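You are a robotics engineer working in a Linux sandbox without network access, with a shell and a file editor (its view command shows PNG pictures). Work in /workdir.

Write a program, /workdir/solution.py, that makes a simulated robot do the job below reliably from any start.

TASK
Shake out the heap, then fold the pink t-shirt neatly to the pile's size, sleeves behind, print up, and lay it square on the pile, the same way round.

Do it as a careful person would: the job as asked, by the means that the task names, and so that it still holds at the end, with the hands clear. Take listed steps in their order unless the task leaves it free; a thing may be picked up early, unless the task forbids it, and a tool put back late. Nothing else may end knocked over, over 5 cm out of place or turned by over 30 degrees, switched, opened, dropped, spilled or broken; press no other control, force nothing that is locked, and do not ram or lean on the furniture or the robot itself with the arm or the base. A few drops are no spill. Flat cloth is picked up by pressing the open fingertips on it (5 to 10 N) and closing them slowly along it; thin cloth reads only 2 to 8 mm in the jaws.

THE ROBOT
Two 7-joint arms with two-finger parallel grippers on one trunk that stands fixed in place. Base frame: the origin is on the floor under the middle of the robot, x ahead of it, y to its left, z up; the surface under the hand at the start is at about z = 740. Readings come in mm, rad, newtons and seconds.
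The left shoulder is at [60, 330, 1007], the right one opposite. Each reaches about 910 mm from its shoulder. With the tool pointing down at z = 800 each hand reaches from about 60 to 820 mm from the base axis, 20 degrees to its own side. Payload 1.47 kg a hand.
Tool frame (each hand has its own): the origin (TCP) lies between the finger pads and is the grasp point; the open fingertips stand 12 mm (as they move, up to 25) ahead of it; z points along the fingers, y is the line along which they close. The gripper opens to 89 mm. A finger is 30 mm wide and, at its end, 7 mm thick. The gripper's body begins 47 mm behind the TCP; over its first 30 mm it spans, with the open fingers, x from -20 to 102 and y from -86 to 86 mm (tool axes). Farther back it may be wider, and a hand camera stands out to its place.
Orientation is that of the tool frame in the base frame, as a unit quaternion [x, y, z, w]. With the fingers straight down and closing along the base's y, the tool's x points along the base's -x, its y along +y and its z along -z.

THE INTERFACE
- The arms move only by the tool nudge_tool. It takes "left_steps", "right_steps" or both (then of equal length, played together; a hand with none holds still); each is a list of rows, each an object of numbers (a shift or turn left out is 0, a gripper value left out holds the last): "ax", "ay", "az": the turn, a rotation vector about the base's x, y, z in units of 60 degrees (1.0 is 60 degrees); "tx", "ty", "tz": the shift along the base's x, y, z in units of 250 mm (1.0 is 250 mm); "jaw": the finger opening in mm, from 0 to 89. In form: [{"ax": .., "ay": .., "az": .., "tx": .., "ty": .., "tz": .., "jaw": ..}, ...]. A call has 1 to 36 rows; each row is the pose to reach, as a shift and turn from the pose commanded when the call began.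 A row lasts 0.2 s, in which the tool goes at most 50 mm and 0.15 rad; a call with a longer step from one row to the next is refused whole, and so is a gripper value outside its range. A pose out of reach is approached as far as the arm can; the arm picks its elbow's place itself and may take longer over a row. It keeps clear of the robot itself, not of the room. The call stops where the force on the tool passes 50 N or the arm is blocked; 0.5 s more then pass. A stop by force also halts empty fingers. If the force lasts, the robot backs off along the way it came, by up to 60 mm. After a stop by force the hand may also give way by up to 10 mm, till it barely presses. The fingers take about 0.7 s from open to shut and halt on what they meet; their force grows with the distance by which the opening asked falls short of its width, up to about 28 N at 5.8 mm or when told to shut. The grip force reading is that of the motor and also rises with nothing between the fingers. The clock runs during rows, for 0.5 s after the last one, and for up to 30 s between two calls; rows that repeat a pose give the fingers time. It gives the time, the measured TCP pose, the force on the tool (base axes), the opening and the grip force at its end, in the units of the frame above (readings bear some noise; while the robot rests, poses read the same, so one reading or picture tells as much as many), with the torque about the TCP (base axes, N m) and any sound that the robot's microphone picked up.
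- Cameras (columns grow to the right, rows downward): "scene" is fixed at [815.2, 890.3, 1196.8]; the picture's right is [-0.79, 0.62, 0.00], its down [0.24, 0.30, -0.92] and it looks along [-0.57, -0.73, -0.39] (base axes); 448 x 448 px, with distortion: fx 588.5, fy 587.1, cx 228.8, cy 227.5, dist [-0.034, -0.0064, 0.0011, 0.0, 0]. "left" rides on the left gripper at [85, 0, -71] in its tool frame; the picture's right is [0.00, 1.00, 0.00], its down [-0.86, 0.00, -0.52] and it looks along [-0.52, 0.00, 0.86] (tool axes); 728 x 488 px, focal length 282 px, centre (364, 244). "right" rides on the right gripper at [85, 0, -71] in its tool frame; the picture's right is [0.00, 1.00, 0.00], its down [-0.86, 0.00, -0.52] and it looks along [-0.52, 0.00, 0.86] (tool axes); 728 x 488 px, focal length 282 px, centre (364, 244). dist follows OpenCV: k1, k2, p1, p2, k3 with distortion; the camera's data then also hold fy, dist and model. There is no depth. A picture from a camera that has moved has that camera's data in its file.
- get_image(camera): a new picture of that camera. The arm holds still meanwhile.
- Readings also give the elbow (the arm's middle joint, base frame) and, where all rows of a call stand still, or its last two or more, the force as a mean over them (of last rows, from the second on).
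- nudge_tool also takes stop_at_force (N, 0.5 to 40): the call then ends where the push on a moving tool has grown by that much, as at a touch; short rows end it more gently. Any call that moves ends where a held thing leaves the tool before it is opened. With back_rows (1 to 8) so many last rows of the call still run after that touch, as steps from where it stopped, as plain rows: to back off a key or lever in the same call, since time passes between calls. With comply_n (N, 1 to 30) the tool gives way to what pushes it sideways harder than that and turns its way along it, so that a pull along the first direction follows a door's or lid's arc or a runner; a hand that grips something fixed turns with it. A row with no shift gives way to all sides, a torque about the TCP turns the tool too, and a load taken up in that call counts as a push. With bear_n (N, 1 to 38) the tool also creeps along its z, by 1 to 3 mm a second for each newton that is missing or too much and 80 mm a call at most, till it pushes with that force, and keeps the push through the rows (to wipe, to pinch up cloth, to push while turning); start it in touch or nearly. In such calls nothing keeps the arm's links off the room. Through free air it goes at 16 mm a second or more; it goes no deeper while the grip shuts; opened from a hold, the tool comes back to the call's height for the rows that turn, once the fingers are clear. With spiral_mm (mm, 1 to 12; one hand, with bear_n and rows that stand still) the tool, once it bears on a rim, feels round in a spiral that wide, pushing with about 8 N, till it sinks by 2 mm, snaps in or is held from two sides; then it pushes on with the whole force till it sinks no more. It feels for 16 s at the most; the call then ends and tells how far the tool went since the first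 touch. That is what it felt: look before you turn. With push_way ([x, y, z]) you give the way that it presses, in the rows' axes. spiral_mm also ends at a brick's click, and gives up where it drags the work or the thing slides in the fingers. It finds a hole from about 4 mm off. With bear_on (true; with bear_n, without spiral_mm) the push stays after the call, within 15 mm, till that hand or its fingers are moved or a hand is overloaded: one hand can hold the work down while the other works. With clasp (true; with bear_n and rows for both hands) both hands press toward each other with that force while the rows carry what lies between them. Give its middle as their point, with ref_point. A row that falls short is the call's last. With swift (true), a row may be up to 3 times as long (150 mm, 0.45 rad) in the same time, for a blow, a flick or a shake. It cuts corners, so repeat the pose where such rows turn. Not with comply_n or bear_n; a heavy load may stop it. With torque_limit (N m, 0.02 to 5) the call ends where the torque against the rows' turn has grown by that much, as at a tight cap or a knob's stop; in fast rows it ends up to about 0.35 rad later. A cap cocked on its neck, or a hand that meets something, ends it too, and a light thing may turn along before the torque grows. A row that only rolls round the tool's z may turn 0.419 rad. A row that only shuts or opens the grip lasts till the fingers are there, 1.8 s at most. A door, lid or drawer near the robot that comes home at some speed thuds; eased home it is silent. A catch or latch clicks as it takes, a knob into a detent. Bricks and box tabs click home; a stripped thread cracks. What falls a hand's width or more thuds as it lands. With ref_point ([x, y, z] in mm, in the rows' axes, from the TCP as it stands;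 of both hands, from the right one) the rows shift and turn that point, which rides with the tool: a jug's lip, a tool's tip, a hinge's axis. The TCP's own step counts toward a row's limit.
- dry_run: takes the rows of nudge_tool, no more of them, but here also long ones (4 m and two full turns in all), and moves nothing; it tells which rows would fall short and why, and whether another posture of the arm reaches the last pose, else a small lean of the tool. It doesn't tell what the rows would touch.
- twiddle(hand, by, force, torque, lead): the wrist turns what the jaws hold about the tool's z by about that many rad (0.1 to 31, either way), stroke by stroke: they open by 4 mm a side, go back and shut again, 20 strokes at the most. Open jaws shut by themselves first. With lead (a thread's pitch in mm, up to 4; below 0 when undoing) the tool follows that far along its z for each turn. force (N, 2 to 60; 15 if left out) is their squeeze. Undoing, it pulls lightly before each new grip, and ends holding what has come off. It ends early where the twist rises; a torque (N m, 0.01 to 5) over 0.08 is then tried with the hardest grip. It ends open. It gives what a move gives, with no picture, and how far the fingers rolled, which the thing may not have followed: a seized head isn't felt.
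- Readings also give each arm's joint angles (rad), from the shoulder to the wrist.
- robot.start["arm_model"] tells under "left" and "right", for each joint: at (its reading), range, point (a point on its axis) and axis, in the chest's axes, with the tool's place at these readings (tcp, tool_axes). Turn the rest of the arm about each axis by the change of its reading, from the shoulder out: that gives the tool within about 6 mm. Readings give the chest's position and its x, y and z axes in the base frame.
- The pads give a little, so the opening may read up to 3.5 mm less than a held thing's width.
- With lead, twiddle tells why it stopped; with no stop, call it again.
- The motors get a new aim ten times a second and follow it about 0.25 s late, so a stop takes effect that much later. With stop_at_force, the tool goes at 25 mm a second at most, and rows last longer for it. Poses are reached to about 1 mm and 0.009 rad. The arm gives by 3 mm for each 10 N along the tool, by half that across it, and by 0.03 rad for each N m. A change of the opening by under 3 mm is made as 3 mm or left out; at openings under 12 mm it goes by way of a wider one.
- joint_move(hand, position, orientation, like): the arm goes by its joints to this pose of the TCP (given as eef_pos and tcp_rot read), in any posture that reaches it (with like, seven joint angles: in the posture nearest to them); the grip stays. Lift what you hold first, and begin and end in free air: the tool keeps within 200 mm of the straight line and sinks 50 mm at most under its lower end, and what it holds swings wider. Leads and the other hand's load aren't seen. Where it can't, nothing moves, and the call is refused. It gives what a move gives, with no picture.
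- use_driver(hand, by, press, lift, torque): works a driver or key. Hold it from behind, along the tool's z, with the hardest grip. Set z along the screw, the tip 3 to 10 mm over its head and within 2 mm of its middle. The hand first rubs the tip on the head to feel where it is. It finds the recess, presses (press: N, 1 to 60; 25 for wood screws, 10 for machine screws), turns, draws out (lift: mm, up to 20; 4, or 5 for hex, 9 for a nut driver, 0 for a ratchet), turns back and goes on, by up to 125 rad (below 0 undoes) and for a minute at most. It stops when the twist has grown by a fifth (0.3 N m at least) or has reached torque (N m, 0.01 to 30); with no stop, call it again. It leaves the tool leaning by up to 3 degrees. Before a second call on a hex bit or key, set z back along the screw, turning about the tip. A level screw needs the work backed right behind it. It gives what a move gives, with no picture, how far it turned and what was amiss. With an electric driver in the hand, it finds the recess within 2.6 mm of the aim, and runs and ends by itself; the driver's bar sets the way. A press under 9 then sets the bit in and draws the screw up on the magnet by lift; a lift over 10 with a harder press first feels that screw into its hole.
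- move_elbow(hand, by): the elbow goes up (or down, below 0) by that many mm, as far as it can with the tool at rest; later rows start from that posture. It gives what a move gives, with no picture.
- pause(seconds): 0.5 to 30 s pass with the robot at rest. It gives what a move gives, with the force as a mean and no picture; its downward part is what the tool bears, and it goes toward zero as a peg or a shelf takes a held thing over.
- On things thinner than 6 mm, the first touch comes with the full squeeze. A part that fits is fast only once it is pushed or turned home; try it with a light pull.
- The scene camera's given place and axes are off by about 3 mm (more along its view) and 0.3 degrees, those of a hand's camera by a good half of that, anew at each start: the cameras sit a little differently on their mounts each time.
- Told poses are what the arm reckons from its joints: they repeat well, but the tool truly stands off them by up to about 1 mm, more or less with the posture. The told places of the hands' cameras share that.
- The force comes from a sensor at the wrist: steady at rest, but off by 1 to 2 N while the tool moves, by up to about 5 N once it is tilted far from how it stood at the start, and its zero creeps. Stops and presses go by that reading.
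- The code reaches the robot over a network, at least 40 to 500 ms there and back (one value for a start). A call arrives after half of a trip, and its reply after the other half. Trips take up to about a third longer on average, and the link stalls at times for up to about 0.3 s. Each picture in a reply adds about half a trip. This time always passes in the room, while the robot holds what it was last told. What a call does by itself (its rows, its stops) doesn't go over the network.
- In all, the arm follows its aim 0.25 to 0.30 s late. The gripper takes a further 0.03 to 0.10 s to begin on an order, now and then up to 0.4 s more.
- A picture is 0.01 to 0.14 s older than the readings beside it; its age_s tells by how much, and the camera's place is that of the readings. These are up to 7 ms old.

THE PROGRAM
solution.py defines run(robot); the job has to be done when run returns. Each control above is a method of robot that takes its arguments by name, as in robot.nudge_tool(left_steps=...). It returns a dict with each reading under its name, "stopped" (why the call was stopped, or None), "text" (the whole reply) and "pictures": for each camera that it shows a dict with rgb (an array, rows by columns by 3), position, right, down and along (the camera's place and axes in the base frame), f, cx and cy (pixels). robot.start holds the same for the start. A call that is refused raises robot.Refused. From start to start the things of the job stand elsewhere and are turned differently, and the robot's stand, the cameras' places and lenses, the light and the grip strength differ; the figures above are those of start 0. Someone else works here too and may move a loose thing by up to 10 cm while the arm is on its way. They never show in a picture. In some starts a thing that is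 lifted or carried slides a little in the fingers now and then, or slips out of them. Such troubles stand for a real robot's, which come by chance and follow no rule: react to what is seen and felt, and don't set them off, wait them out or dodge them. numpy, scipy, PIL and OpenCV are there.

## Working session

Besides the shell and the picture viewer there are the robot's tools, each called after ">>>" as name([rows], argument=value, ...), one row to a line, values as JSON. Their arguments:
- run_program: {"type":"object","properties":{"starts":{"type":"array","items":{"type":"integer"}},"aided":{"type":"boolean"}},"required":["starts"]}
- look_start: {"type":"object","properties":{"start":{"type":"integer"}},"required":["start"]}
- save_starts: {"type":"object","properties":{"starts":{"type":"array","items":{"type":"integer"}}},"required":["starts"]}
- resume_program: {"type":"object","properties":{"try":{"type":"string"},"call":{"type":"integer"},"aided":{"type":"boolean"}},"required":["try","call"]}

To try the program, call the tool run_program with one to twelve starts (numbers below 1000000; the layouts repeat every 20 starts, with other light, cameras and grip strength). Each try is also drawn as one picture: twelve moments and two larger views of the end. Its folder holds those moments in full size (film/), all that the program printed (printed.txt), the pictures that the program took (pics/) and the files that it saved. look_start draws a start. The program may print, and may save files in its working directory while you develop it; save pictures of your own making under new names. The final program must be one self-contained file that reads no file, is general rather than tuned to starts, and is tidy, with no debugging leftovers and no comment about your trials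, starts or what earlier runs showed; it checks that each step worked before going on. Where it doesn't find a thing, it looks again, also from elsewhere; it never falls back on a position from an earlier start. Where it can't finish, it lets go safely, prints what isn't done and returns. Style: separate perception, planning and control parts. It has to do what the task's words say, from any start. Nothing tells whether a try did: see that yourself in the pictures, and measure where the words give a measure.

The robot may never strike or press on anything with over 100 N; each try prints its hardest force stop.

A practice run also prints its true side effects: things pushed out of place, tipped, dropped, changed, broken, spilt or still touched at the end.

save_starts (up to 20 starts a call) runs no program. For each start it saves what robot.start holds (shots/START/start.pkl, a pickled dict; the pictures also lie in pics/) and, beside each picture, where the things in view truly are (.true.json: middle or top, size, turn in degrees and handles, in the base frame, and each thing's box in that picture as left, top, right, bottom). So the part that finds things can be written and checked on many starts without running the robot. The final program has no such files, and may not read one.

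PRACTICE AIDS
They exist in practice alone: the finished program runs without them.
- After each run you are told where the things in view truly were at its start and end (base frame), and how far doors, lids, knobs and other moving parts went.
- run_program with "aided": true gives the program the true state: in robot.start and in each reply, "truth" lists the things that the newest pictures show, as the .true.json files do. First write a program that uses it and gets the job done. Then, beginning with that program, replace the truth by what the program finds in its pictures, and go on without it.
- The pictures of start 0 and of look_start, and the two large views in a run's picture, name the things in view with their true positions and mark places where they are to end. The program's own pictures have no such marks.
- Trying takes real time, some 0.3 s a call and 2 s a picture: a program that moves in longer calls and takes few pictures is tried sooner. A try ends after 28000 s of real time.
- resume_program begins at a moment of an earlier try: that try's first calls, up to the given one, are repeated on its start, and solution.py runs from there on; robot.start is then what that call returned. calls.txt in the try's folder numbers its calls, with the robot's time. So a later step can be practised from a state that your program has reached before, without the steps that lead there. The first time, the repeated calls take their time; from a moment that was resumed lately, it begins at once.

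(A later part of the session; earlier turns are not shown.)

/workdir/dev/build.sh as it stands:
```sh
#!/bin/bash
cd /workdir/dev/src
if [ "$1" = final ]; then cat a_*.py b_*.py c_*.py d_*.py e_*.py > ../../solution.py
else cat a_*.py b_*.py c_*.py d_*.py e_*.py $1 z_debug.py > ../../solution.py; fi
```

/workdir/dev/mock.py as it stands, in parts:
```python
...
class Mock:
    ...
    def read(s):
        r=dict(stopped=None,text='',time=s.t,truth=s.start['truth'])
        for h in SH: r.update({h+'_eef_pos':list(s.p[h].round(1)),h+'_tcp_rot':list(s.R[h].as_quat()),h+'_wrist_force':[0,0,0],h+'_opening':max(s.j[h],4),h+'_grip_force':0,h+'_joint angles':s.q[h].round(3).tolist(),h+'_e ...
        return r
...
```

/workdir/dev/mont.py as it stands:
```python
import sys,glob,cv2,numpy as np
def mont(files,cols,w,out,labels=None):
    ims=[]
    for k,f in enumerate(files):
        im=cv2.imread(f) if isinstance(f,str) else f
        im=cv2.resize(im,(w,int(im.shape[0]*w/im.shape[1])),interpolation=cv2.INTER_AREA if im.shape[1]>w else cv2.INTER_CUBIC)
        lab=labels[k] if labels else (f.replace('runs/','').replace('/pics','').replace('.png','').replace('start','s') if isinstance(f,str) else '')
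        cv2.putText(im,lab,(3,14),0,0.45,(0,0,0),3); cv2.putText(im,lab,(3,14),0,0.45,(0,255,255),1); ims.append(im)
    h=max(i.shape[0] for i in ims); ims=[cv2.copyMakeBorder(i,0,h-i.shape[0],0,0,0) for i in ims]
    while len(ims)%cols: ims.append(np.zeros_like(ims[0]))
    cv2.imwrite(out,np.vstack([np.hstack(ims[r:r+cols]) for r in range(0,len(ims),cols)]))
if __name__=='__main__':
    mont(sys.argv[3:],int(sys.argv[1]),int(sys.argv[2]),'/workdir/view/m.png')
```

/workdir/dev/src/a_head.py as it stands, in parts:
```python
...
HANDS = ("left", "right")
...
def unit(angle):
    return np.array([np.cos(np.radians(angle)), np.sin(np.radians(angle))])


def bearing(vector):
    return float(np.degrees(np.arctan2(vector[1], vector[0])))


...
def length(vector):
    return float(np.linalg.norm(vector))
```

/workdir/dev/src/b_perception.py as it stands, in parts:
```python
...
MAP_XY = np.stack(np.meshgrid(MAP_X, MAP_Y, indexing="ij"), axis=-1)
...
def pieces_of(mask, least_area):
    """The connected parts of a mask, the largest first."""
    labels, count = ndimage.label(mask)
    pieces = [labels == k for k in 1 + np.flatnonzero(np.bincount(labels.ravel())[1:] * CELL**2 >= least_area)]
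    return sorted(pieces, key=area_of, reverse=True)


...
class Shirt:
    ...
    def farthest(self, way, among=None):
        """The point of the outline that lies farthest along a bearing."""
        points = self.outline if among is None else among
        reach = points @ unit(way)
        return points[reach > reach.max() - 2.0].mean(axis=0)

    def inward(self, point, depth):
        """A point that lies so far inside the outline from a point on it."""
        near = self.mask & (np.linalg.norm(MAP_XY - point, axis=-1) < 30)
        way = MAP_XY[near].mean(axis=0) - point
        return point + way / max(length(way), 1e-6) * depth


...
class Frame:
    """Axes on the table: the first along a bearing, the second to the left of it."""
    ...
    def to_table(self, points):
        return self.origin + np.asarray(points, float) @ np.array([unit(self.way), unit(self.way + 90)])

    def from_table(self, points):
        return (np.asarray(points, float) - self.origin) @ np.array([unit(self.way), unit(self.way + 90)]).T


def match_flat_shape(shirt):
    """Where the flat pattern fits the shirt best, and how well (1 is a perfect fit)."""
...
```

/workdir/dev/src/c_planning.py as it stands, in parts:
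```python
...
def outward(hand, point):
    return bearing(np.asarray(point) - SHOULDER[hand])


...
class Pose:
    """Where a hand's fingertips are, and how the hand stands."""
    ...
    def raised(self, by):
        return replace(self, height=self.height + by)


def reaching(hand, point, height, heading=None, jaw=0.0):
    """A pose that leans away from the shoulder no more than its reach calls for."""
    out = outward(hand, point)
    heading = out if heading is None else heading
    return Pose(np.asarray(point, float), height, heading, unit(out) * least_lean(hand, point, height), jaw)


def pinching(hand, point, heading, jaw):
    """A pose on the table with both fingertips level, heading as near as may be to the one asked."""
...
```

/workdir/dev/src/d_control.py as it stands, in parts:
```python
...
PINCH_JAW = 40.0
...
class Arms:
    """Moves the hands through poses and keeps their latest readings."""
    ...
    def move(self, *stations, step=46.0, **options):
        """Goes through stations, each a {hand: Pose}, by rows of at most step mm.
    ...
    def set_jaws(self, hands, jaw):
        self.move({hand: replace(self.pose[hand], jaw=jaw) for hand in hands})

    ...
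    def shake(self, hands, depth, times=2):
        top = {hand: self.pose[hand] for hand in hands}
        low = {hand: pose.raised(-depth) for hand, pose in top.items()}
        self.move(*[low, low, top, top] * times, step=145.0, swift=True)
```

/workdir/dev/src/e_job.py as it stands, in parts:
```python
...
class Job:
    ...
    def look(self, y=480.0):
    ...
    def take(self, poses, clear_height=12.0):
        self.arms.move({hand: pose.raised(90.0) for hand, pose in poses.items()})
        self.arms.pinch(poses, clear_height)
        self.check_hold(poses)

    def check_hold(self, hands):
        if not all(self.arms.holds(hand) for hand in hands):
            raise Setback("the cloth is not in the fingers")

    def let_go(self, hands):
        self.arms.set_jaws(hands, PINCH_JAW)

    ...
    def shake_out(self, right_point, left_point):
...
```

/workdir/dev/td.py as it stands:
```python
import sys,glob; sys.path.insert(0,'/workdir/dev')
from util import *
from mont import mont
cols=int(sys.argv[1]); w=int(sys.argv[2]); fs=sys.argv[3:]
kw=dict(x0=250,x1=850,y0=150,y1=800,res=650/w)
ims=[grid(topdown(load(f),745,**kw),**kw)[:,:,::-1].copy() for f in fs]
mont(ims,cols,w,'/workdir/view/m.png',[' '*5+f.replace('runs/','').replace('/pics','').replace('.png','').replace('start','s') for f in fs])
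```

View /workdir/view/m.png

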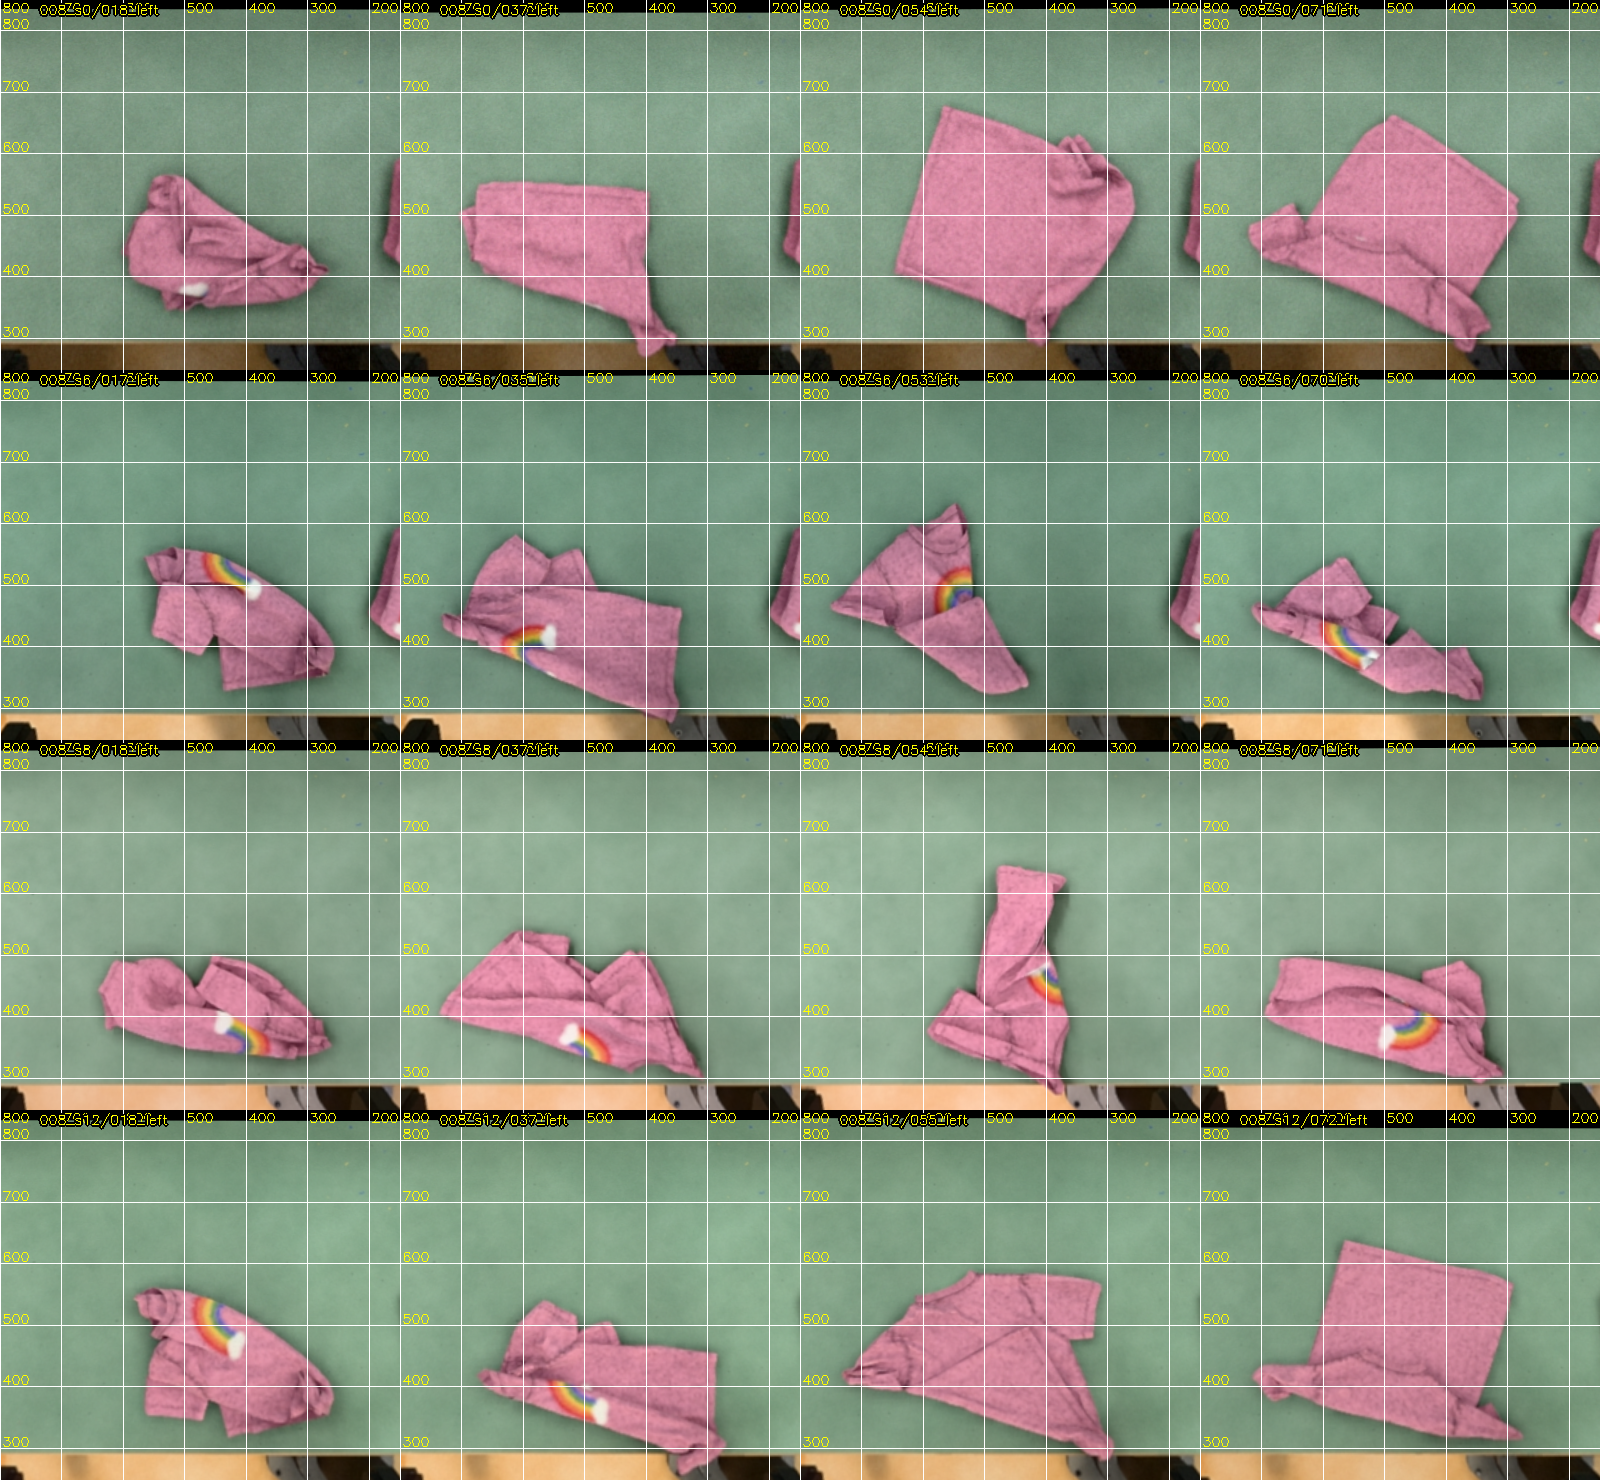

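```bash
cd /workdir; cat > dev/src/x1.py <<'EOF'

def find_pile_mask(view):
    pieces = pieces_of(view.cloth, 15000)
    return min(pieces, key=lambda p: MAP_XY[p][:, 1].mean())

def arc(job, hand, p0, p1, heading, jaw, tilt=0.0, top=0.6, end_h=12.0):
    arms = job.arms
    pose = pinching(hand, p0, heading, jaw)
    job.take({hand: pose})
    s = arms.pose[hand]
    r = length(p1 - p0) / 2
    way = (p1 - p0) / (2 * r)
    st = []
    for a in np.radians(np.arange(20, 181, 20)):
        sh = (1 - np.cos(a)) / 2
        st.append({hand: replace(s, point=p0 + (p1 - p0) * sh, height=max(top * r * np.sin(a), 0) + end_h * sh + 3, lean=s.lean - way * tilt * sh)})
    arms.move(*st, step=25.0)
    print("held", arms.readings[hand + "_opening"])
    arms.set_jaws([hand], 25.0)
    arms.move({hand: arms.pose[hand].raised(70.0)})

def run(robot):
    job = Job(robot)
    shirt = job.look()
    frame, fit = match_flat_shape(shirt)
    a, b = shirt.farthest(frame.way + 135), shirt.farthest(frame.way - 135)
    print(frame, fit, a, b)
    job.shake_out(shirt.inward(a, 12.0), shirt.inward(b, 12.0))
    shirt = job.look()
    frame, fit = match_flat_shape(shirt)
    print(frame, fit)
    loc = frame.from_table(shirt.outline)
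    for side in (-1, 1):
        cuff = shirt.farthest(frame.way + side * 90, shirt.outline[loc[:, 0] > 180])
        p = shirt.inward(cuff, 14.0)
        u, v = frame.from_table(p)
        hd = frame.way + (side * 90 if side < 0 else 0)
        arc(job, "left", p, frame.to_table([u, side * 180 - v]), hd, 36.0)
        job.look()
        hem = shirt.farthest(frame.way + side * 135)
        u, v = frame.from_table(hem) + [18, -side * 10]
        arc(job, "left", frame.to_table([u, v]), frame.to_table([u, side * 170 - v]), hd, 30.0, top=0.8)
        job.look()
EOF
dev/build.sh x1.py; grep -n "^2[5-7]" runs/008_start1/calls.txt
```

```text
25:25 80.9 s nudge_tool
26:26 85.1 s nudge_tool
27:27 85.2 s get_image
```

>>> resume_program(try="008_start1", call=26, aided=true)

```text
start 1: the program ran to its end; ended at 154 s after 28 calls; force stops 0; side effects: none; picture: runs/009_start1/film.png
truly, at the start (base frame, mm): pink t-shirt middle [517.0, 373.0, 765.0], its own corners (two of the hem, then the upper outer ends) [[538.0, 396.0, 741.0], [536.0, 476.0, 741.0], [567.0, 437.0, 745.0], [488.0, 319.0, 748.0]], the middle of its top edge [615.0, 417.0, 742.0], 25% lying open; folded pink t-shirt middle [455.0, 70.0, 770.0], turned -81.0 degrees; folded pink t-shirt middle [459.0, 79.0, 750.0], turned -84.0 degrees
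truly, at the end (base frame, mm): pink t-shirt middle [532.0, 454.0, 748.0], its own corners (two of the hem, then the upper outer ends) [[347.0, 365.0, 757.0], [378.0, 622.0, 751.0], [655.0, 580.0, 744.0], [609.0, 385.0, 768.0]], the middle of its top edge [694.0, 384.0, 742.0], 68% lying open; folded pink t-shirt middle [459.0, 79.0, 750.0], turned -84.0 degrees; folded pink t-shirt middle [455.0, 70.0, 770.0], turned -81.0 degrees
CRASH Setback('the cloth is not in the fingers')
```

```bash
cd /workdir; ls -d runs/009*; cut -c1-200 runs/009*/log.txt | grep -vE "take/pinch"; ls runs/009*/pics | grep png
```

```text
runs/009_start1
#1 t=86.9 r=2 look | L2 [500,481,1240] F[0.2,-0.1,0.3] j88.7 q[-0.7,-0.1,0.3,1.4,0.1,1.6,-0.4] | R2 [400,-131,1094] F[0.3,-0.2,0.4] j88.7 q[0.4,-0.3,0.1,2.0,0.0,1.5,-0.0]
#2 t=86.9 r=1 look PIC1 left {'own_corners': [[533.0, 294.0, 744.0], [636.0, 546.0, 748.0], [415.0, 714.0, 748.0], [340.0, 363.0, 778.0]], 'neck': [432.0, 494.0, 742.0], 'lies_open': 0.66, 'top_z': 77
Frame(origin=array([623.47810522, 403.82016978]), way=162.0) 0.6715597072802824 [540.  289.2] [635.5 545. ]
#3 t=91.0 r=5 shake_out/take | L11 [625,540,855] F[-0.1,-0.3,0.2] j40.0 q[-0.6,0.6,0.3,1.6,-0.2,1.0,1.0] | R11 [529,292,853] F[0.0,0.0,0.6] j40.3 q[0.8,1.0,0.2,1.0,-0.3,0.8,0.1]
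#8 t=105.4 r=15 shake_out | L13 [465,539,1252] F[0.1,0.3,-0.5] j2.0 q[-0.6,0.1,0.2,1.0,-0.0,2.0,0.9] | R13 [393,277,1248] F[0.8,0.2,-0.1] j2.9 q[0.8,0.4,0.4,1.0,-0.2,1.1,0.1]
#9 t=108.0 r=10 shake_out/pull_taut | L6 [475,576,1252] F[-0.6,-2.4,0.2] j2.0 q[-0.6,0.2,0.1,1.0,-0.0,1.9,0.8]
width 287.0406786174486
#10 t=108.8 r=4 shake_out | L1 [473,566,1254] F[0.1,-1.2,-0.1] j2.0 q[-0.6,0.1,0.1,1.1,-0.0,1.9,0.8] | R1 [393,278,1249] F[0.5,1.1,0.4] j2.9 q[0.8,0.4,0.4,1.0,-0.2,1.1,0.1]
#11 t=112.2 r=13 shake_out/shake | L8 [472,566,1254] F[-0.1,-1.1,0.4] j2.0 q[-0.6,0.1,0.1,1.1,-0.0,1.9,0.8] | R8 [392,278,1248] F[0.4,0.7,0.1] j2.9 q[0.8,0.4,0.4,1.0,-0.2,1.1,0.1]
lay Frame(origin=array([317., 350.]), way=np.float64(-20.0))
#12 t=117.9 r=27 shake_out | L25 [415,620,785] F[-0.3,-0.9,0.5] j2.0 q[-0.8,0.3,0.1,2.3,-0.1,0.6,0.6] | R25 [318,348,785] F[0.5,0.4,0.8] j2.9 q[1.1,1.1,0.3,1.0,-0.3,1.0,0.1]
#13 t=119.1 r=6 shake_out/let_go/set_jaws | L1 [415,620,784] F[-0.2,-0.2,0.5] j40.0 q[-0.8,0.3,0.1,2.3,-0.1,0.6,0.6] | R1 [316,348,783] F[0.5,-0.2,0.5] j39.6 q[1.1,1.1,0.3,1.0,-0.3,1.0,0.1]
#14 t=122.6 r=5 look | L14 [500,481,1240] F[0.2,0.0,-0.2] j88.7 q[-0.5,-0.1,0.1,1.5,0.1,1.6,-0.4] | R14 [400,-130,1094] F[0.3,-0.1,0.5] j88.7 q[0.5,-0.3,0.1,2.0,0.0,1.5,-0.0]
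#15 t=122.6 r=1 look PIC2 left {'own_corners': [[300.0, 365.0, 757.0], [378.0, 624.0, 751.0], [655.0, 580.0, 744.0], [542.0, 218.0, 742.0]], 'neck': [691.0, 381.0, 743.0], 'lies_open': 0.9, 'top_z': 7
Frame(origin=array([332.52234813, 495.92737128]), way=339.0) 0.8907732335306618
#16 t=126.8 r=3 arc/take | L16 [543,219,854] F[0.4,-0.2,0.8] j35.6 q[-0.2,0.3,0.4,2.1,-0.1,0.8,-1.6]
#20 t=139.3 r=19 arc | L14 [610,394,778] F[-0.2,-0.6,0.9] j4.0 q[-0.4,0.6,0.3,1.9,-0.2,0.7,-1.9]
held 4.0
#21 t=140.3 r=5 arc/set_jaws | L1 [611,393,778] F[0.1,0.1,0.7] j25.2 q[-0.4,0.6,0.3,1.9,-0.2,0.7,-1.9]
#22 t=141.5 r=5 arc | L2 [610,394,849] F[0.1,-0.3,0.8] j25.2 q[-0.4,0.4,0.3,1.8,-0.2,0.9,-1.9]
#23 t=145.5 r=5 look | L17 [500,481,1239] F[-0.2,-0.1,-0.1] j88.7 q[-0.6,-0.1,0.2,1.5,0.1,1.6,-0.4] | R17 [400,-130,1094] F[0.3,0.0,0.2] j88.7 q[0.5,-0.3,0.1,2.0,0.0,1.5,-0.0]
#24 t=145.5 r=2 look PIC3 left {'own_corners': [[347.0, 365.0, 757.0], [378.0, 622.0, 751.0], [655.0, 580.0, 744.0], [609.0, 384.0, 768.0]], 'neck': [694.0, 384.0, 742.0], 'lies_open': 0.68, 'top_z': 
#25 t=149.6 r=3 arc/take | L16 [307,360,853] F[0.4,0.4,0.9] j30.1 q[-0.1,-0.6,0.0,2.9,0.0,0.8,-2.1]
Traceback (most recent call last):
  File "solution.py", line 684, in run
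    _run(_Spy(robot))
    ~~~~^^^^^^^^^^^^^
  File "solution.py", line 651, in run
    arc(job, "left", frame.to_table([u, v]), frame.to_table([u, side * 170 - v]), hd, 30.0, top=0.8)
    ~~~^^^^^^^^^^^^^^^^^^^^^^^^^^^^^^^^^^^^^^^^^^^^^^^^^^^^^^^^^^^^^^^^^^^^^^^^^^^^^^^^^^^^^^^^^^^^^
  File "solution.py", line 618, in arc
    job.take({hand: pose})
    ~~~~~~~~^^^^^^^^^^^^^^
  File "solution.py", line 508, in take
    self.check_hold(poses)
    ~~~~~~~~~~~~~~~^^^^^^^
  File "solution.py", line 512, in check_hold
    raise Setback("the cloth is not in the fingers")
<run_path>.Setback: the cloth is not in the fingers
041_left.png
058_left.png
070_left.png
```

```bash
cd /workdir; python3 dev/td.py 2 800 runs/009_start1/pics/058_left.png runs/009_start1/pics/070_left.png
```

```text
(no output)
```

View /workdir/view/m.png

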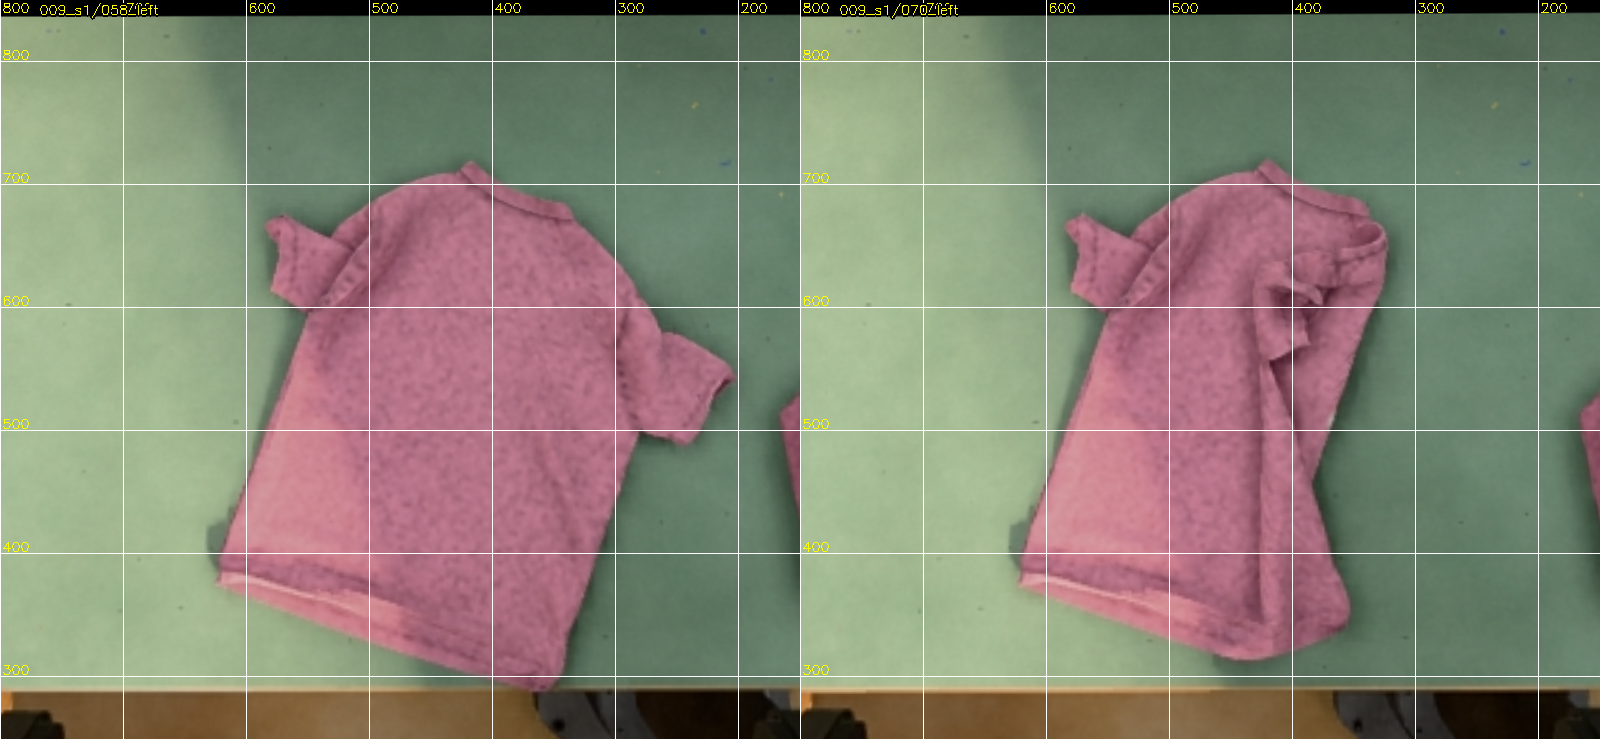

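```bash
cd /workdir; cat > dev/src/x1.py <<'EOF'

def find_pile_mask(view):
    pieces = pieces_of(view.cloth, 15000)
    return min(pieces, key=lambda p: MAP_XY[p][:, 1].mean())

def hd(hand, p, h):
    out = outward(hand, p)
    return out + (h - out + 90) % 180 - 90

def flip(job, F, uv, side, heading, jaw, path, tilt0, tilt1, hand="left", pre=None, rel=None):
    """path: list of (u, |v|, z)"""
    arms = job.arms
    inward = unit(F.way - side * 90)
    p0 = F.to_table([uv[0], side * uv[1]])
    pose = Pose(p0, 0.0, heading, inward * tilt0, jaw)
    job.take({hand: pose}, 18.0)
    s = arms.pose[hand]
    st = []
    for k, (u, v, z) in enumerate(path):
        sh = k / (len(path) - 1)
        st.append({hand: replace(s, point=F.to_table([u, side * v]), height=z, lean=inward * (tilt0 + (tilt1 - tilt0) * sh))})
    arms.move(*st, step=30.0)
    print("held", arms.readings[hand + "_opening"])
    arms.set_jaws([hand], rel or 25.0)
    arms.move({hand: replace(arms.pose[hand], point=arms.pose[hand].point + inward * 25, height=arms.pose[hand].height + 60)})

def run(robot):
    job = Job(robot)
    F = Frame(np.array([339.0, 494.0]), -19.5)
    flip(job, F, (25, 130), -1, F.way, 40.0, [(25, 128, 12), (25, 112, 30), (25, 88, 38), (25, 64, 32), (25, 48, 18)], 0, -30)
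    job.look()
    flip(job, F, (263, 185), -1, F.way, 40.0, [(263, 185, 15), (263, 165, 50), (263, 130, 78), (263, 88, 86), (263, 50, 76), (263, 22, 52)], 0, -30)
    job.look()
    flip(job, F, (25, 128), 1, F.way - 90, 34.0, [(25, 126, 12), (25, 112, 30), (25, 88, 38), (25, 64, 32), (25, 48, 18)], 35, -25)
    job.look()
    flip(job, F, (265, 160), 1, F.way - 90, 34.0, [(265, 200, 15), (263, 175, 55), (263, 135, 85), (263, 88, 95), (263, 48, 84), (263, 16, 58)], 35, -25)
    job.look()
EOF
dev/build.sh x1.py; sed -n 38,43p runs/009_start1/calls.txt
```

```text
38 117.9 s nudge_tool
39 119.1 s nudge_tool
40 122.6 s nudge_tool
41 122.7 s get_image
42 126.8 s nudge_tool
43 127.9 s nudge_tool
```

>>> resume_program(try="009_start1", call=40, aided=true)

```text
start 1: the program ran to its end; ended at 172 s after 22 calls; force stops 0; side effects: none; picture: runs/010_start1/film.png
truly, at the start (base frame, mm): pink t-shirt middle [517.0, 373.0, 765.0], its own corners (two of the hem, then the upper outer ends) [[538.0, 396.0, 741.0], [536.0, 476.0, 741.0], [567.0, 437.0, 745.0], [488.0, 319.0, 748.0]], the middle of its top edge [615.0, 417.0, 742.0], 25% lying open; folded pink t-shirt middle [455.0, 70.0, 770.0], turned -81.0 degrees; folded pink t-shirt middle [459.0, 79.0, 750.0], turned -84.0 degrees
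truly, at the end (base frame, mm): pink t-shirt middle [514.0, 443.0, 747.0], its own corners (two of the hem, then the upper outer ends) [[333.0, 459.0, 757.0], [368.0, 609.0, 751.0], [649.0, 581.0, 743.0], [547.0, 414.0, 759.0]], the middle of its top edge [677.0, 373.0, 742.0], 70% lying open; folded pink t-shirt middle [455.0, 70.0, 770.0], turned -81.0 degrees; folded pink t-shirt middle [459.0, 79.0, 750.0], turned -84.0 degrees
CRASH Setback('the cloth is not in the fingers')
```

```bash
cd /workdir; R=$(ls -d runs/010*); cut -c1-150 $R/log.txt | grep -E "held|PIC|STOP|Error|Setback"; python3 dev/td.py 4 480 $R/pics/*left.png
```

```text
held 4.3
#9 t=141.6 r=1 look PIC1 left {'own_corners': [[327.0, 456.0, 762.0], [368.0, 609.0, 751.0], [649.0, 581.0, 743.0], [505.0, 220.0, 743.0]], 'neck': [6
held 4.0
#18 t=162.3 r=2 look PIC2 left {'own_corners': [[333.0, 459.0, 757.0], [368.0, 609.0, 751.0], [649.0, 581.0, 743.0], [547.0, 414.0, 759.0]], 'neck': [
    raise Setback("the cloth is not in the fingers")
<run_path>.Setback: the cloth is not in the fingers
```

View /workdir/view/m.png

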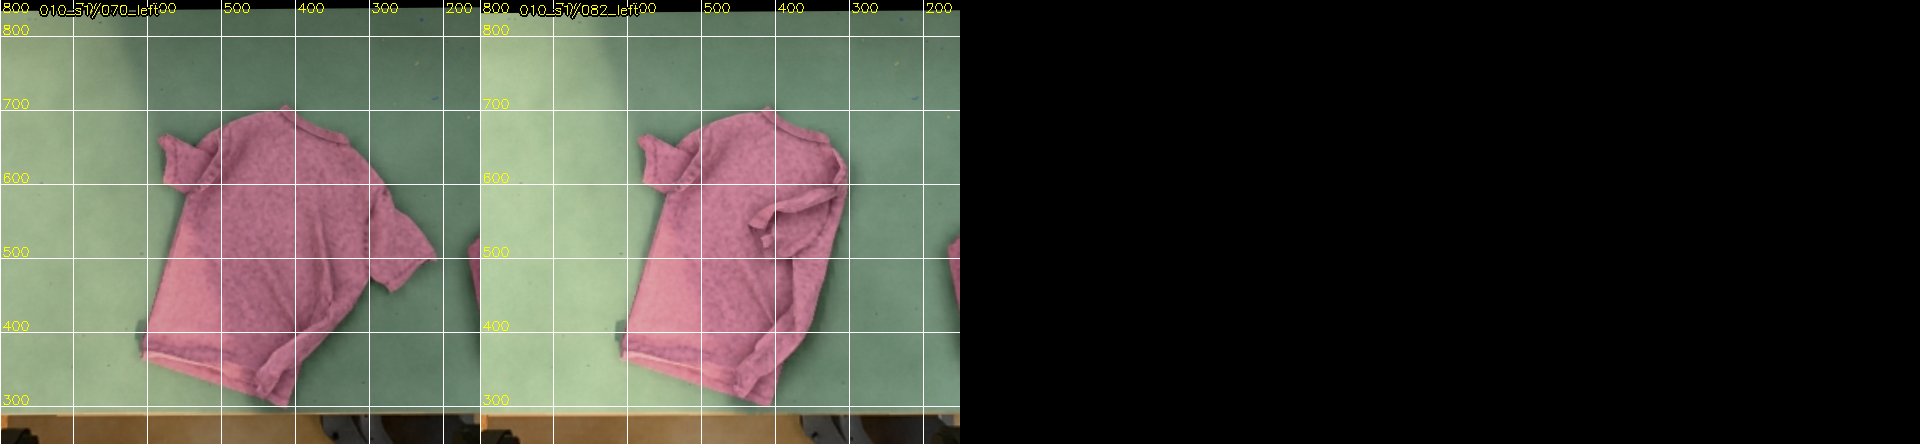

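```bash
cd /workdir; R=$(ls -d runs/010*); cut -c1-110 $R/log.txt | head -30; python3 dev/td.py 2 800 $R/pics/*left.png
```

```text
#1 t=125.2 r=3 flip/take | L10 [318,363,855] F[0.3,-0.5,0.2] j39.6 q[-0.4,-0.6,0.3,2.9,0.2,0.8,-0.6]
#2 t=126.2 r=2 flip/take/pinch | L2 [318,363,783] F[0.3,0.1,0.3] j39.6 q[-0.4,-0.3,0.3,3.0,0.2,0.5,-0.6]
#3 t=127.9 r=6 flip/take/pinch | L1 [318,363,767] F[0.0,-0.9,1.9] j39.6 q[-0.4,-0.2,0.3,3.0,0.2,0.4,-0.6]
#4 t=134.9 r=34 flip/take/pinch | L3 [320,363,767] F[0.6,0.8,4.5] j5.2 q[-0.4,-0.2,0.3,3.0,0.2,0.4,-0.6]
#5 t=136.6 r=11 flip | L5 [351,452,778] F[-0.9,0.2,0.1] j4.3 q[-0.5,0.2,-0.1,2.4,0.4,1.0,-1.2]
held 4.3
#6 t=137.6 r=6 flip/set_jaws | L1 [351,452,778] F[-0.3,-0.2,0.0] j25.2 q[-0.5,0.2,-0.1,2.4,0.4,1.0,-1.2]
#7 t=138.8 r=7 flip | L2 [359,476,839] F[0.0,0.0,-0.1] j25.2 q[-0.6,0.1,-0.1,2.3,0.3,1.2,-1.2]
#8 t=141.6 r=5 look | L10 [499,480,1240] F[-0.2,-0.3,1.0] j88.7 q[-0.5,-0.1,0.1,1.5,0.1,1.6,-0.4] | R10 [400,-
#9 t=141.6 r=1 look PIC1 left {'own_corners': [[327.0, 456.0, 762.0], [368.0, 609.0, 751.0], [649.0, 581.0, 74
#10 t=144.5 r=3 flip/take | L10 [525,231,854] F[0.1,-0.9,0.4] j40.0 q[-0.2,0.2,0.4,2.2,-0.1,0.8,-0.0]
#11 t=145.5 r=3 flip/take/pinch | L2 [525,232,782] F[0.0,-0.4,0.1] j40.0 q[-0.2,0.3,0.4,2.2,-0.2,0.6,0.0]
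#12 t=147.2 r=9 flip/take/pinch | L1 [526,232,767] F[0.0,-0.4,2.1] j40.0 q[-0.2,0.4,0.4,2.2,-0.3,0.6,0.0]
#13 t=154.1 r=46 flip/take/pinch | L3 [526,232,768] F[0.4,0.9,4.1] j4.3 q[-0.2,0.4,0.4,2.2,-0.2,0.6,0.1]
#14 t=156.9 r=17 flip | L11 [583,397,813] F[-0.2,-0.1,0.2] j4.0 q[-0.6,0.6,0.4,1.7,0.2,1.2,-0.7]
held 4.0
#15 t=158.3 r=7 flip/set_jaws | L1 [582,397,812] F[-0.2,-0.2,0.3] j25.2 q[-0.6,0.6,0.4,1.7,0.2,1.2,-0.7]
#16 t=159.5 r=4 flip | L2 [591,421,872] F[-0.6,-0.2,0.4] j25.2 q[-0.6,0.6,0.4,1.6,0.2,1.3,-0.7]
#17 t=162.3 r=3 look | L10 [499,480,1240] F[-0.3,-0.5,0.8] j88.4 q[-0.7,-0.1,0.3,1.5,0.1,1.6,-0.4] | R10 [400,
#18 t=162.3 r=2 look PIC2 left {'own_corners': [[333.0, 459.0, 757.0], [368.0, 609.0, 751.0], [649.0, 581.0, 7
#19 t=166.9 r=5 flip/take | L19 [410,620,849] F[-0.4,0.5,0.1] j33.7 q[-1.0,0.5,0.2,1.7,0.2,1.5,-2.8]
#20 t=168.0 r=1 flip/take/pinch | L2 [409,620,786] F[0.1,0.0,0.6] j33.7 q[-1.0,0.6,0.2,1.7,0.2,1.4,-2.8]
#21 t=169.7 r=4 flip/take/pinch | L1 [409,619,769] F[-0.5,-0.3,0.6] j33.7 q[-1.0,0.7,0.2,1.7,0.2,1.3,-2.8]
#22 t=171.9 r=6 flip/take/pinch | L3 [409,619,769] F[-0.9,-0.5,2.7] j0.0 q[-1.0,0.7,0.2,1.7,0.2,1.3,-2.8]
Traceback (most recent call last):
  File "solution.py", line 678, in run
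    _run(_Spy(robot))
    ~~~~^^^^^^^^^^^^^
  File "solution.py", line 643, in run
    flip(job, F, (25, 128), 1, F.way - 90, 34.0, [(25, 126, 12), (25, 112, 30), (25, 88, 38), (25, 64, 32), (2
```

View /workdir/view/m.png

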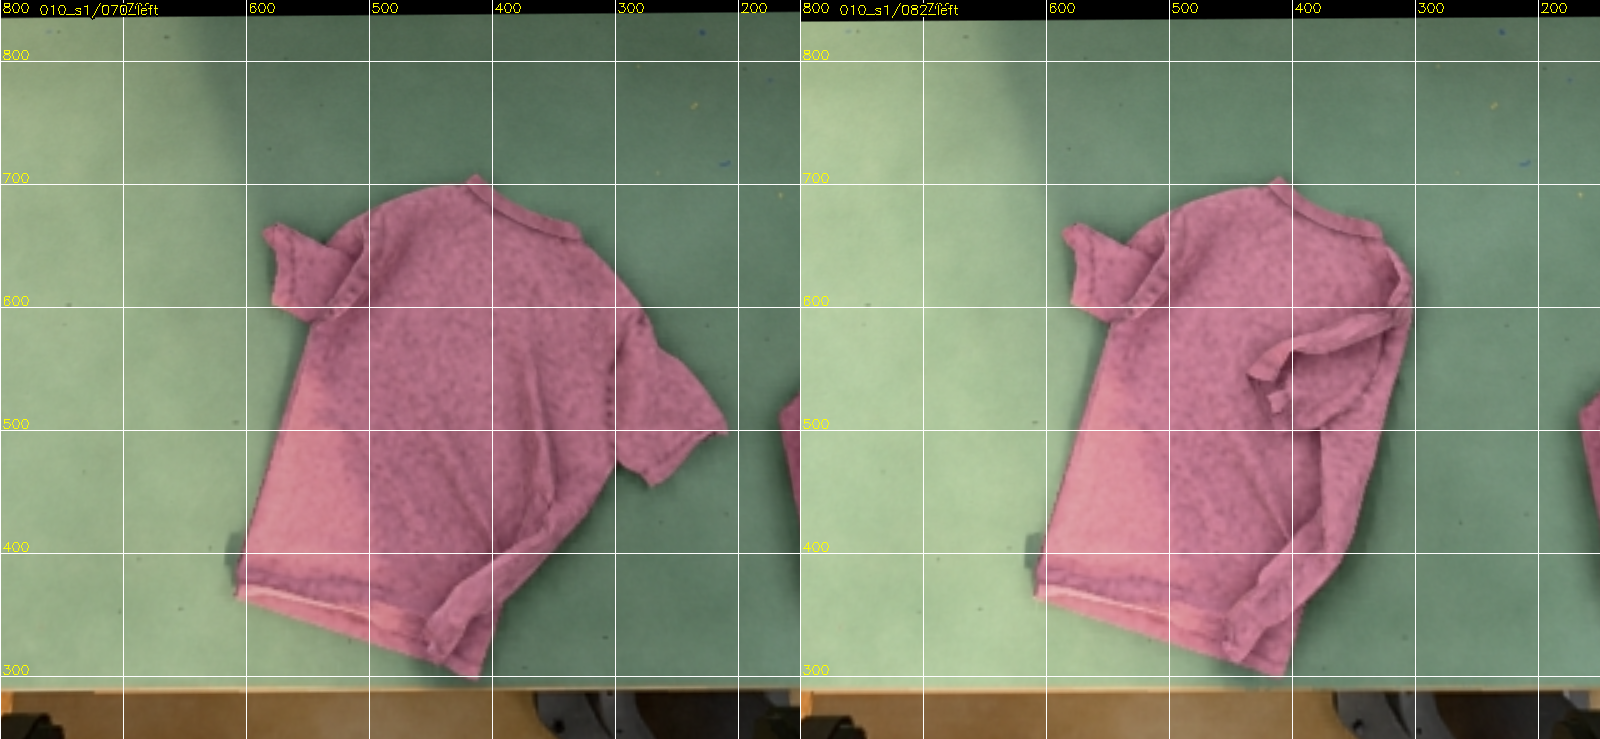

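```bash
cd /workdir; cat > dev/src/x1.py <<'EOF'

def find_pile_mask(view):
    pieces = pieces_of(view.cloth, 15000)
    return min(pieces, key=lambda p: MAP_XY[p][:, 1].mean())

def pinch(self, poses, clear_height=12.0):
    self.move({hand: pose.raised(clear_height + 0.25 * length(pose.lean)) for hand, pose in poses.items()})
    for hand, pose in poses.items():
        self.move({hand: pose.raised(-12.0)}, stop_at_force=4.0)
    self.move(*[{hand: replace(self.pose[hand].raised(-0.7 + 0.2 * k), point=self.pose[hand].point + [0.3 * (k % 2), 0], jaw=pose.jaw * share) for hand, pose in poses.items()}
                for k, share in enumerate((0.8, 0.6, 0.4, 0.0, 0.0))])
Arms.pinch = pinch

def side_hold(job, rp, lp, width=270.0, rise=85.0):
    arms = job.arms
    way = bearing(lp - rp)
    way = way + 360 if way < -100 else way
    turn = 70 - way
    poses = {}
    for hand, p in (("right", rp), ("left", lp)):
        opts = [pinching(hand, p, way + k, PINCH_JAW) for k in (0, 180)]
        poses[hand] = min(opts, key=lambda q: abs(q.heading - outward(hand, p)) + abs(q.heading + turn - (55 if hand == "right" else 30)))
    print(poses)
    job.take(poses, 18.0)
    def hold(fr, h, w=width, r=rise, back=0.0):
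        t = fr.way + 90 - way
        return {"right": reaching("right", fr.origin, h, poses["right"].heading + t),
                "left": reaching("left", fr.to_table([-back, w]), h + r, poses["left"].heading + t)}
    middle = Frame(np.array([420.0, 290.0]), -20.0)
    w0 = length(lp - rp)
    half = Frame((rp + middle.origin) / 2, (way - 90 + middle.way) / 2)
    arms.move({hand: arms.pose[hand].raised(60.0) for hand in HANDS}, hold(half, 240.0, (w0 + width) / 2, rise / 2), hold(middle, 430.0))
    job.check_hold(HANDS)
    arms.shake(HANDS, 100.0)
    end = Frame(np.array([job.table_edge + 40.0, 330.0]), -20.0)
    start = Frame(end.to_table([380.0, 0.0]), end.way)
    arms.move(hold(start, 375.0), hold(start, 375.0), hold(end, 15.0), hold(end, 15.0, r=0.0, back=rise - 5), step=40.0)
    job.check_hold(HANDS)
    job.let_go(HANDS)
    return Frame(end.to_table([138, 0]), 70.0)

def run(robot):
    job = Job(robot)
    shirt = job.look()
    frame, fit = match_flat_shape(shirt)
    a = shirt.farthest(frame.way + 135)
    b = shirt.farthest(-135)
    print(frame, fit, a, b)
    F = side_hold(job, shirt.inward(a, 12.0), shirt.inward(b, 12.0))
    shirt = job.look()
    a = shirt.farthest(F.way - 135, shirt.outline[F.from_table(shirt.outline)[:, 0] < 100])
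    b = shirt.farthest(F.way - 75, shirt.outline[F.from_table(shirt.outline)[:, 0] > 180])
    print(a, b)
    F = side_hold(job, shirt.inward(a, 12.0), shirt.inward(b, 12.0))
    shirt = job.look()
EOF
dev/build.sh x1.py
```

```text
(no output)
```

>>> resume_program(try="008_start1", call=26, aided=true)

```text
start 1: the program ran to its end; ended at 131 s after 18 calls; force stops 0; side effects: tee is still touched; picture: runs/011_start1/film.png
truly, at the start (base frame, mm): pink t-shirt middle [517.0, 373.0, 765.0], its own corners (two of the hem, then the upper outer ends) [[538.0, 396.0, 741.0], [536.0, 476.0, 741.0], [567.0, 437.0, 745.0], [488.0, 319.0, 748.0]], the middle of its top edge [615.0, 417.0, 742.0], 25% lying open; folded pink t-shirt middle [455.0, 70.0, 770.0], turned -81.0 degrees; folded pink t-shirt middle [459.0, 79.0, 750.0], turned -84.0 degrees
truly, at the end (base frame, mm): pink t-shirt middle [488.0, 459.0, 747.0], its own corners (two of the hem, then the upper outer ends) [[328.0, 322.0, 741.0], [552.0, 292.0, 741.0], [687.0, 447.0, 744.0], [379.0, 558.0, 764.0]], the middle of its top edge [526.0, 540.0, 742.0], 73% lying open; folded pink t-shirt middle [459.0, 79.0, 750.0], turned -84.0 degrees; folded pink t-shirt middle [455.0, 70.0, 770.0], turned -81.0 degrees
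CRASH Setback('the cloth is not in the fingers')
```

```bash
cd /workdir; R=$(ls -d runs/011*); cut -c1-250 $R/log.txt | sed 's/q\[[^]]*\]//g'; python3 dev/td.py 2 800 $(ls $R/pics/*left.png | tail -2)
```

```text
#1 t=86.9 r=2 look | L2 [500,481,1240] F[0.2,-0.1,0.3] j88.7  | R2 [400,-131,1094] F[0.3,-0.2,0.4] j88.7 
#2 t=86.9 r=2 look PIC1 left {'own_corners': [[533.0, 294.0, 744.0], [636.0, 546.0, 748.0], [415.0, 714.0, 748.0], [340.0, 363.0, 778.0]], 'neck': [432.0, 494.0, 742.0], 'lies_open': 0.66, 'top_z': 778.0}
Frame(origin=array([623.48589586, 403.91224538]), way=162.0) 0.6724424379553734 [540.  289.2] [307.66666667 301.66666667]
{'right': Pose(point=array([534.04376716, 299.61745124]), height=0.0, heading=np.float64(18.760927841220223), lean=array([26.51232654,  9.0053618 ]), jaw=40.0), 'left': Pose(point=array([313.60819395, 312.09251212]), height=0.0, heading=-3.2390721587
#3 t=91.1 r=5 side_hold/take | L11 [313,313,854] F[0.3,0.0,0.5] j40.0  | R11 [523,295,851] F[-0.3,0.2,0.5] j40.3 
#4 t=92.2 r=3 side_hold/take/pinch | L2 [314,312,782] F[-0.1,-0.4,0.8] j40.0  | R2 [523,295,787] F[-0.1,0.1,0.8] j40.3 
#5 t=93.9 r=10 side_hold/take/pinch | R1 [524,295,770] F[0.1,-0.4,2.1] j40.3 
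#6 t=95.5 r=9 side_hold/take/pinch | L1 [315,312,769] F[0.4,-0.2,2.8] j40.0 
#7 t=98.7 r=25 side_hold/take/pinch | L5 [314,312,770] F[-0.1,-0.5,3.6] j3.2  | R5 [524,295,771] F[0.4,-0.1,3.2] j2.3 
#8 t=103.4 r=41 side_hold | L20 [508,540,1278] F[-0.9,-2.8,-0.8] j3.2  | R20 [413,280,1191] F[1.2,2.5,1.2] j2.3 
#9 t=106.1 r=18 side_hold/shake | L8 [507,541,1278] F[-1.1,-3.0,-0.3] j3.2  | R8 [412,279,1191] F[1.1,2.5,1.4] j2.3 
#10 t=111.7 r=40 side_hold | L25 [347,610,778] F[-0.3,-2.7,0.6] j3.2  | R25 [330,329,778] F[0.4,2.2,0.4] j2.3 
#11 t=113.8 r=14 side_hold/let_go/set_jaws | L1 [348,611,779] F[0.0,0.0,0.4] j40.0  | R1 [331,329,780] F[0.2,-0.1,0.3] j40.3 
#12 t=118.2 r=11 look | L19 [499,480,1240] F[-0.2,-0.1,0.5] j88.7  | R19 [399,-129,1095] F[0.3,-0.4,-0.1] j88.7 
#13 t=118.2 r=2 look PIC2 left {'own_corners': [[323.0, 333.0, 745.0], [548.0, 291.0, 742.0], [691.0, 437.0, 747.0], [377.0, 561.0, 764.0]], 'neck': [517.0, 535.0, 743.0], 'lies_open': 0.71, 'top_z': 781.0}
[564.         276.66666667] [693.8 437. ]
{'right': Pose(point=array([559.03701675, 287.5922695 ]), height=0.0, heading=51.19177455231916, lean=array([14.41446081, 17.92270402]), jaw=40.0), 'left': Pose(point=array([682.54345499, 441.15814795]), height=0.0, heading=51.191774552319146, lean=a
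#14 t=122.0 r=5 side_hold/take | L11 [682,441,854] F[0.1,-0.1,0.4] j39.6  | R11 [553,280,853] F[0.2,-0.3,0.5] j39.6 
#15 t=123.2 r=3 side_hold/take/pinch | L2 [682,441,782] F[-0.1,0.1,0.3] j39.6  | R2 [553,280,788] F[0.1,-0.1,0.3] j39.6 
#16 t=125.0 r=9 side_hold/take/pinch | R1 [553,281,770] F[0.5,-0.3,1.4] j39.6 
#17 t=126.7 r=10 side_hold/take/pinch | L1 [682,441,768] F[0.5,0.0,1.5] j39.6 
#18 t=130.7 r=20 side_hold/take/pinch | L5 [682,441,768] F[-0.3,0.0,3.0] j2.3  | R5 [553,281,770] F[0.1,-0.3,1.9] j0.0 
Traceback (most recent call last):
  File "solution.py", line 696, in run
    _run(_Spy(robot))
    ~~~~^^^^^^^^^^^^^
  File "solution.py", line 663, in run
    F = side_hold(job, shirt.inward(a, 12.0), shirt.inward(b, 12.0))
  File "solution.py", line 633, in side_hold
    job.take(poses, 18.0)
    ~~~~~~~~^^^^^^^^^^^^^
  File "solution.py", line 508, in take
    self.check_hold(poses)
    ~~~~~~~~~~~~~~~^^^^^^^
  File "solution.py", line 512, in check_hold
    raise Setback("the cloth is not in the fingers")
<run_path>.Setback: the cloth is not in the fingers
```

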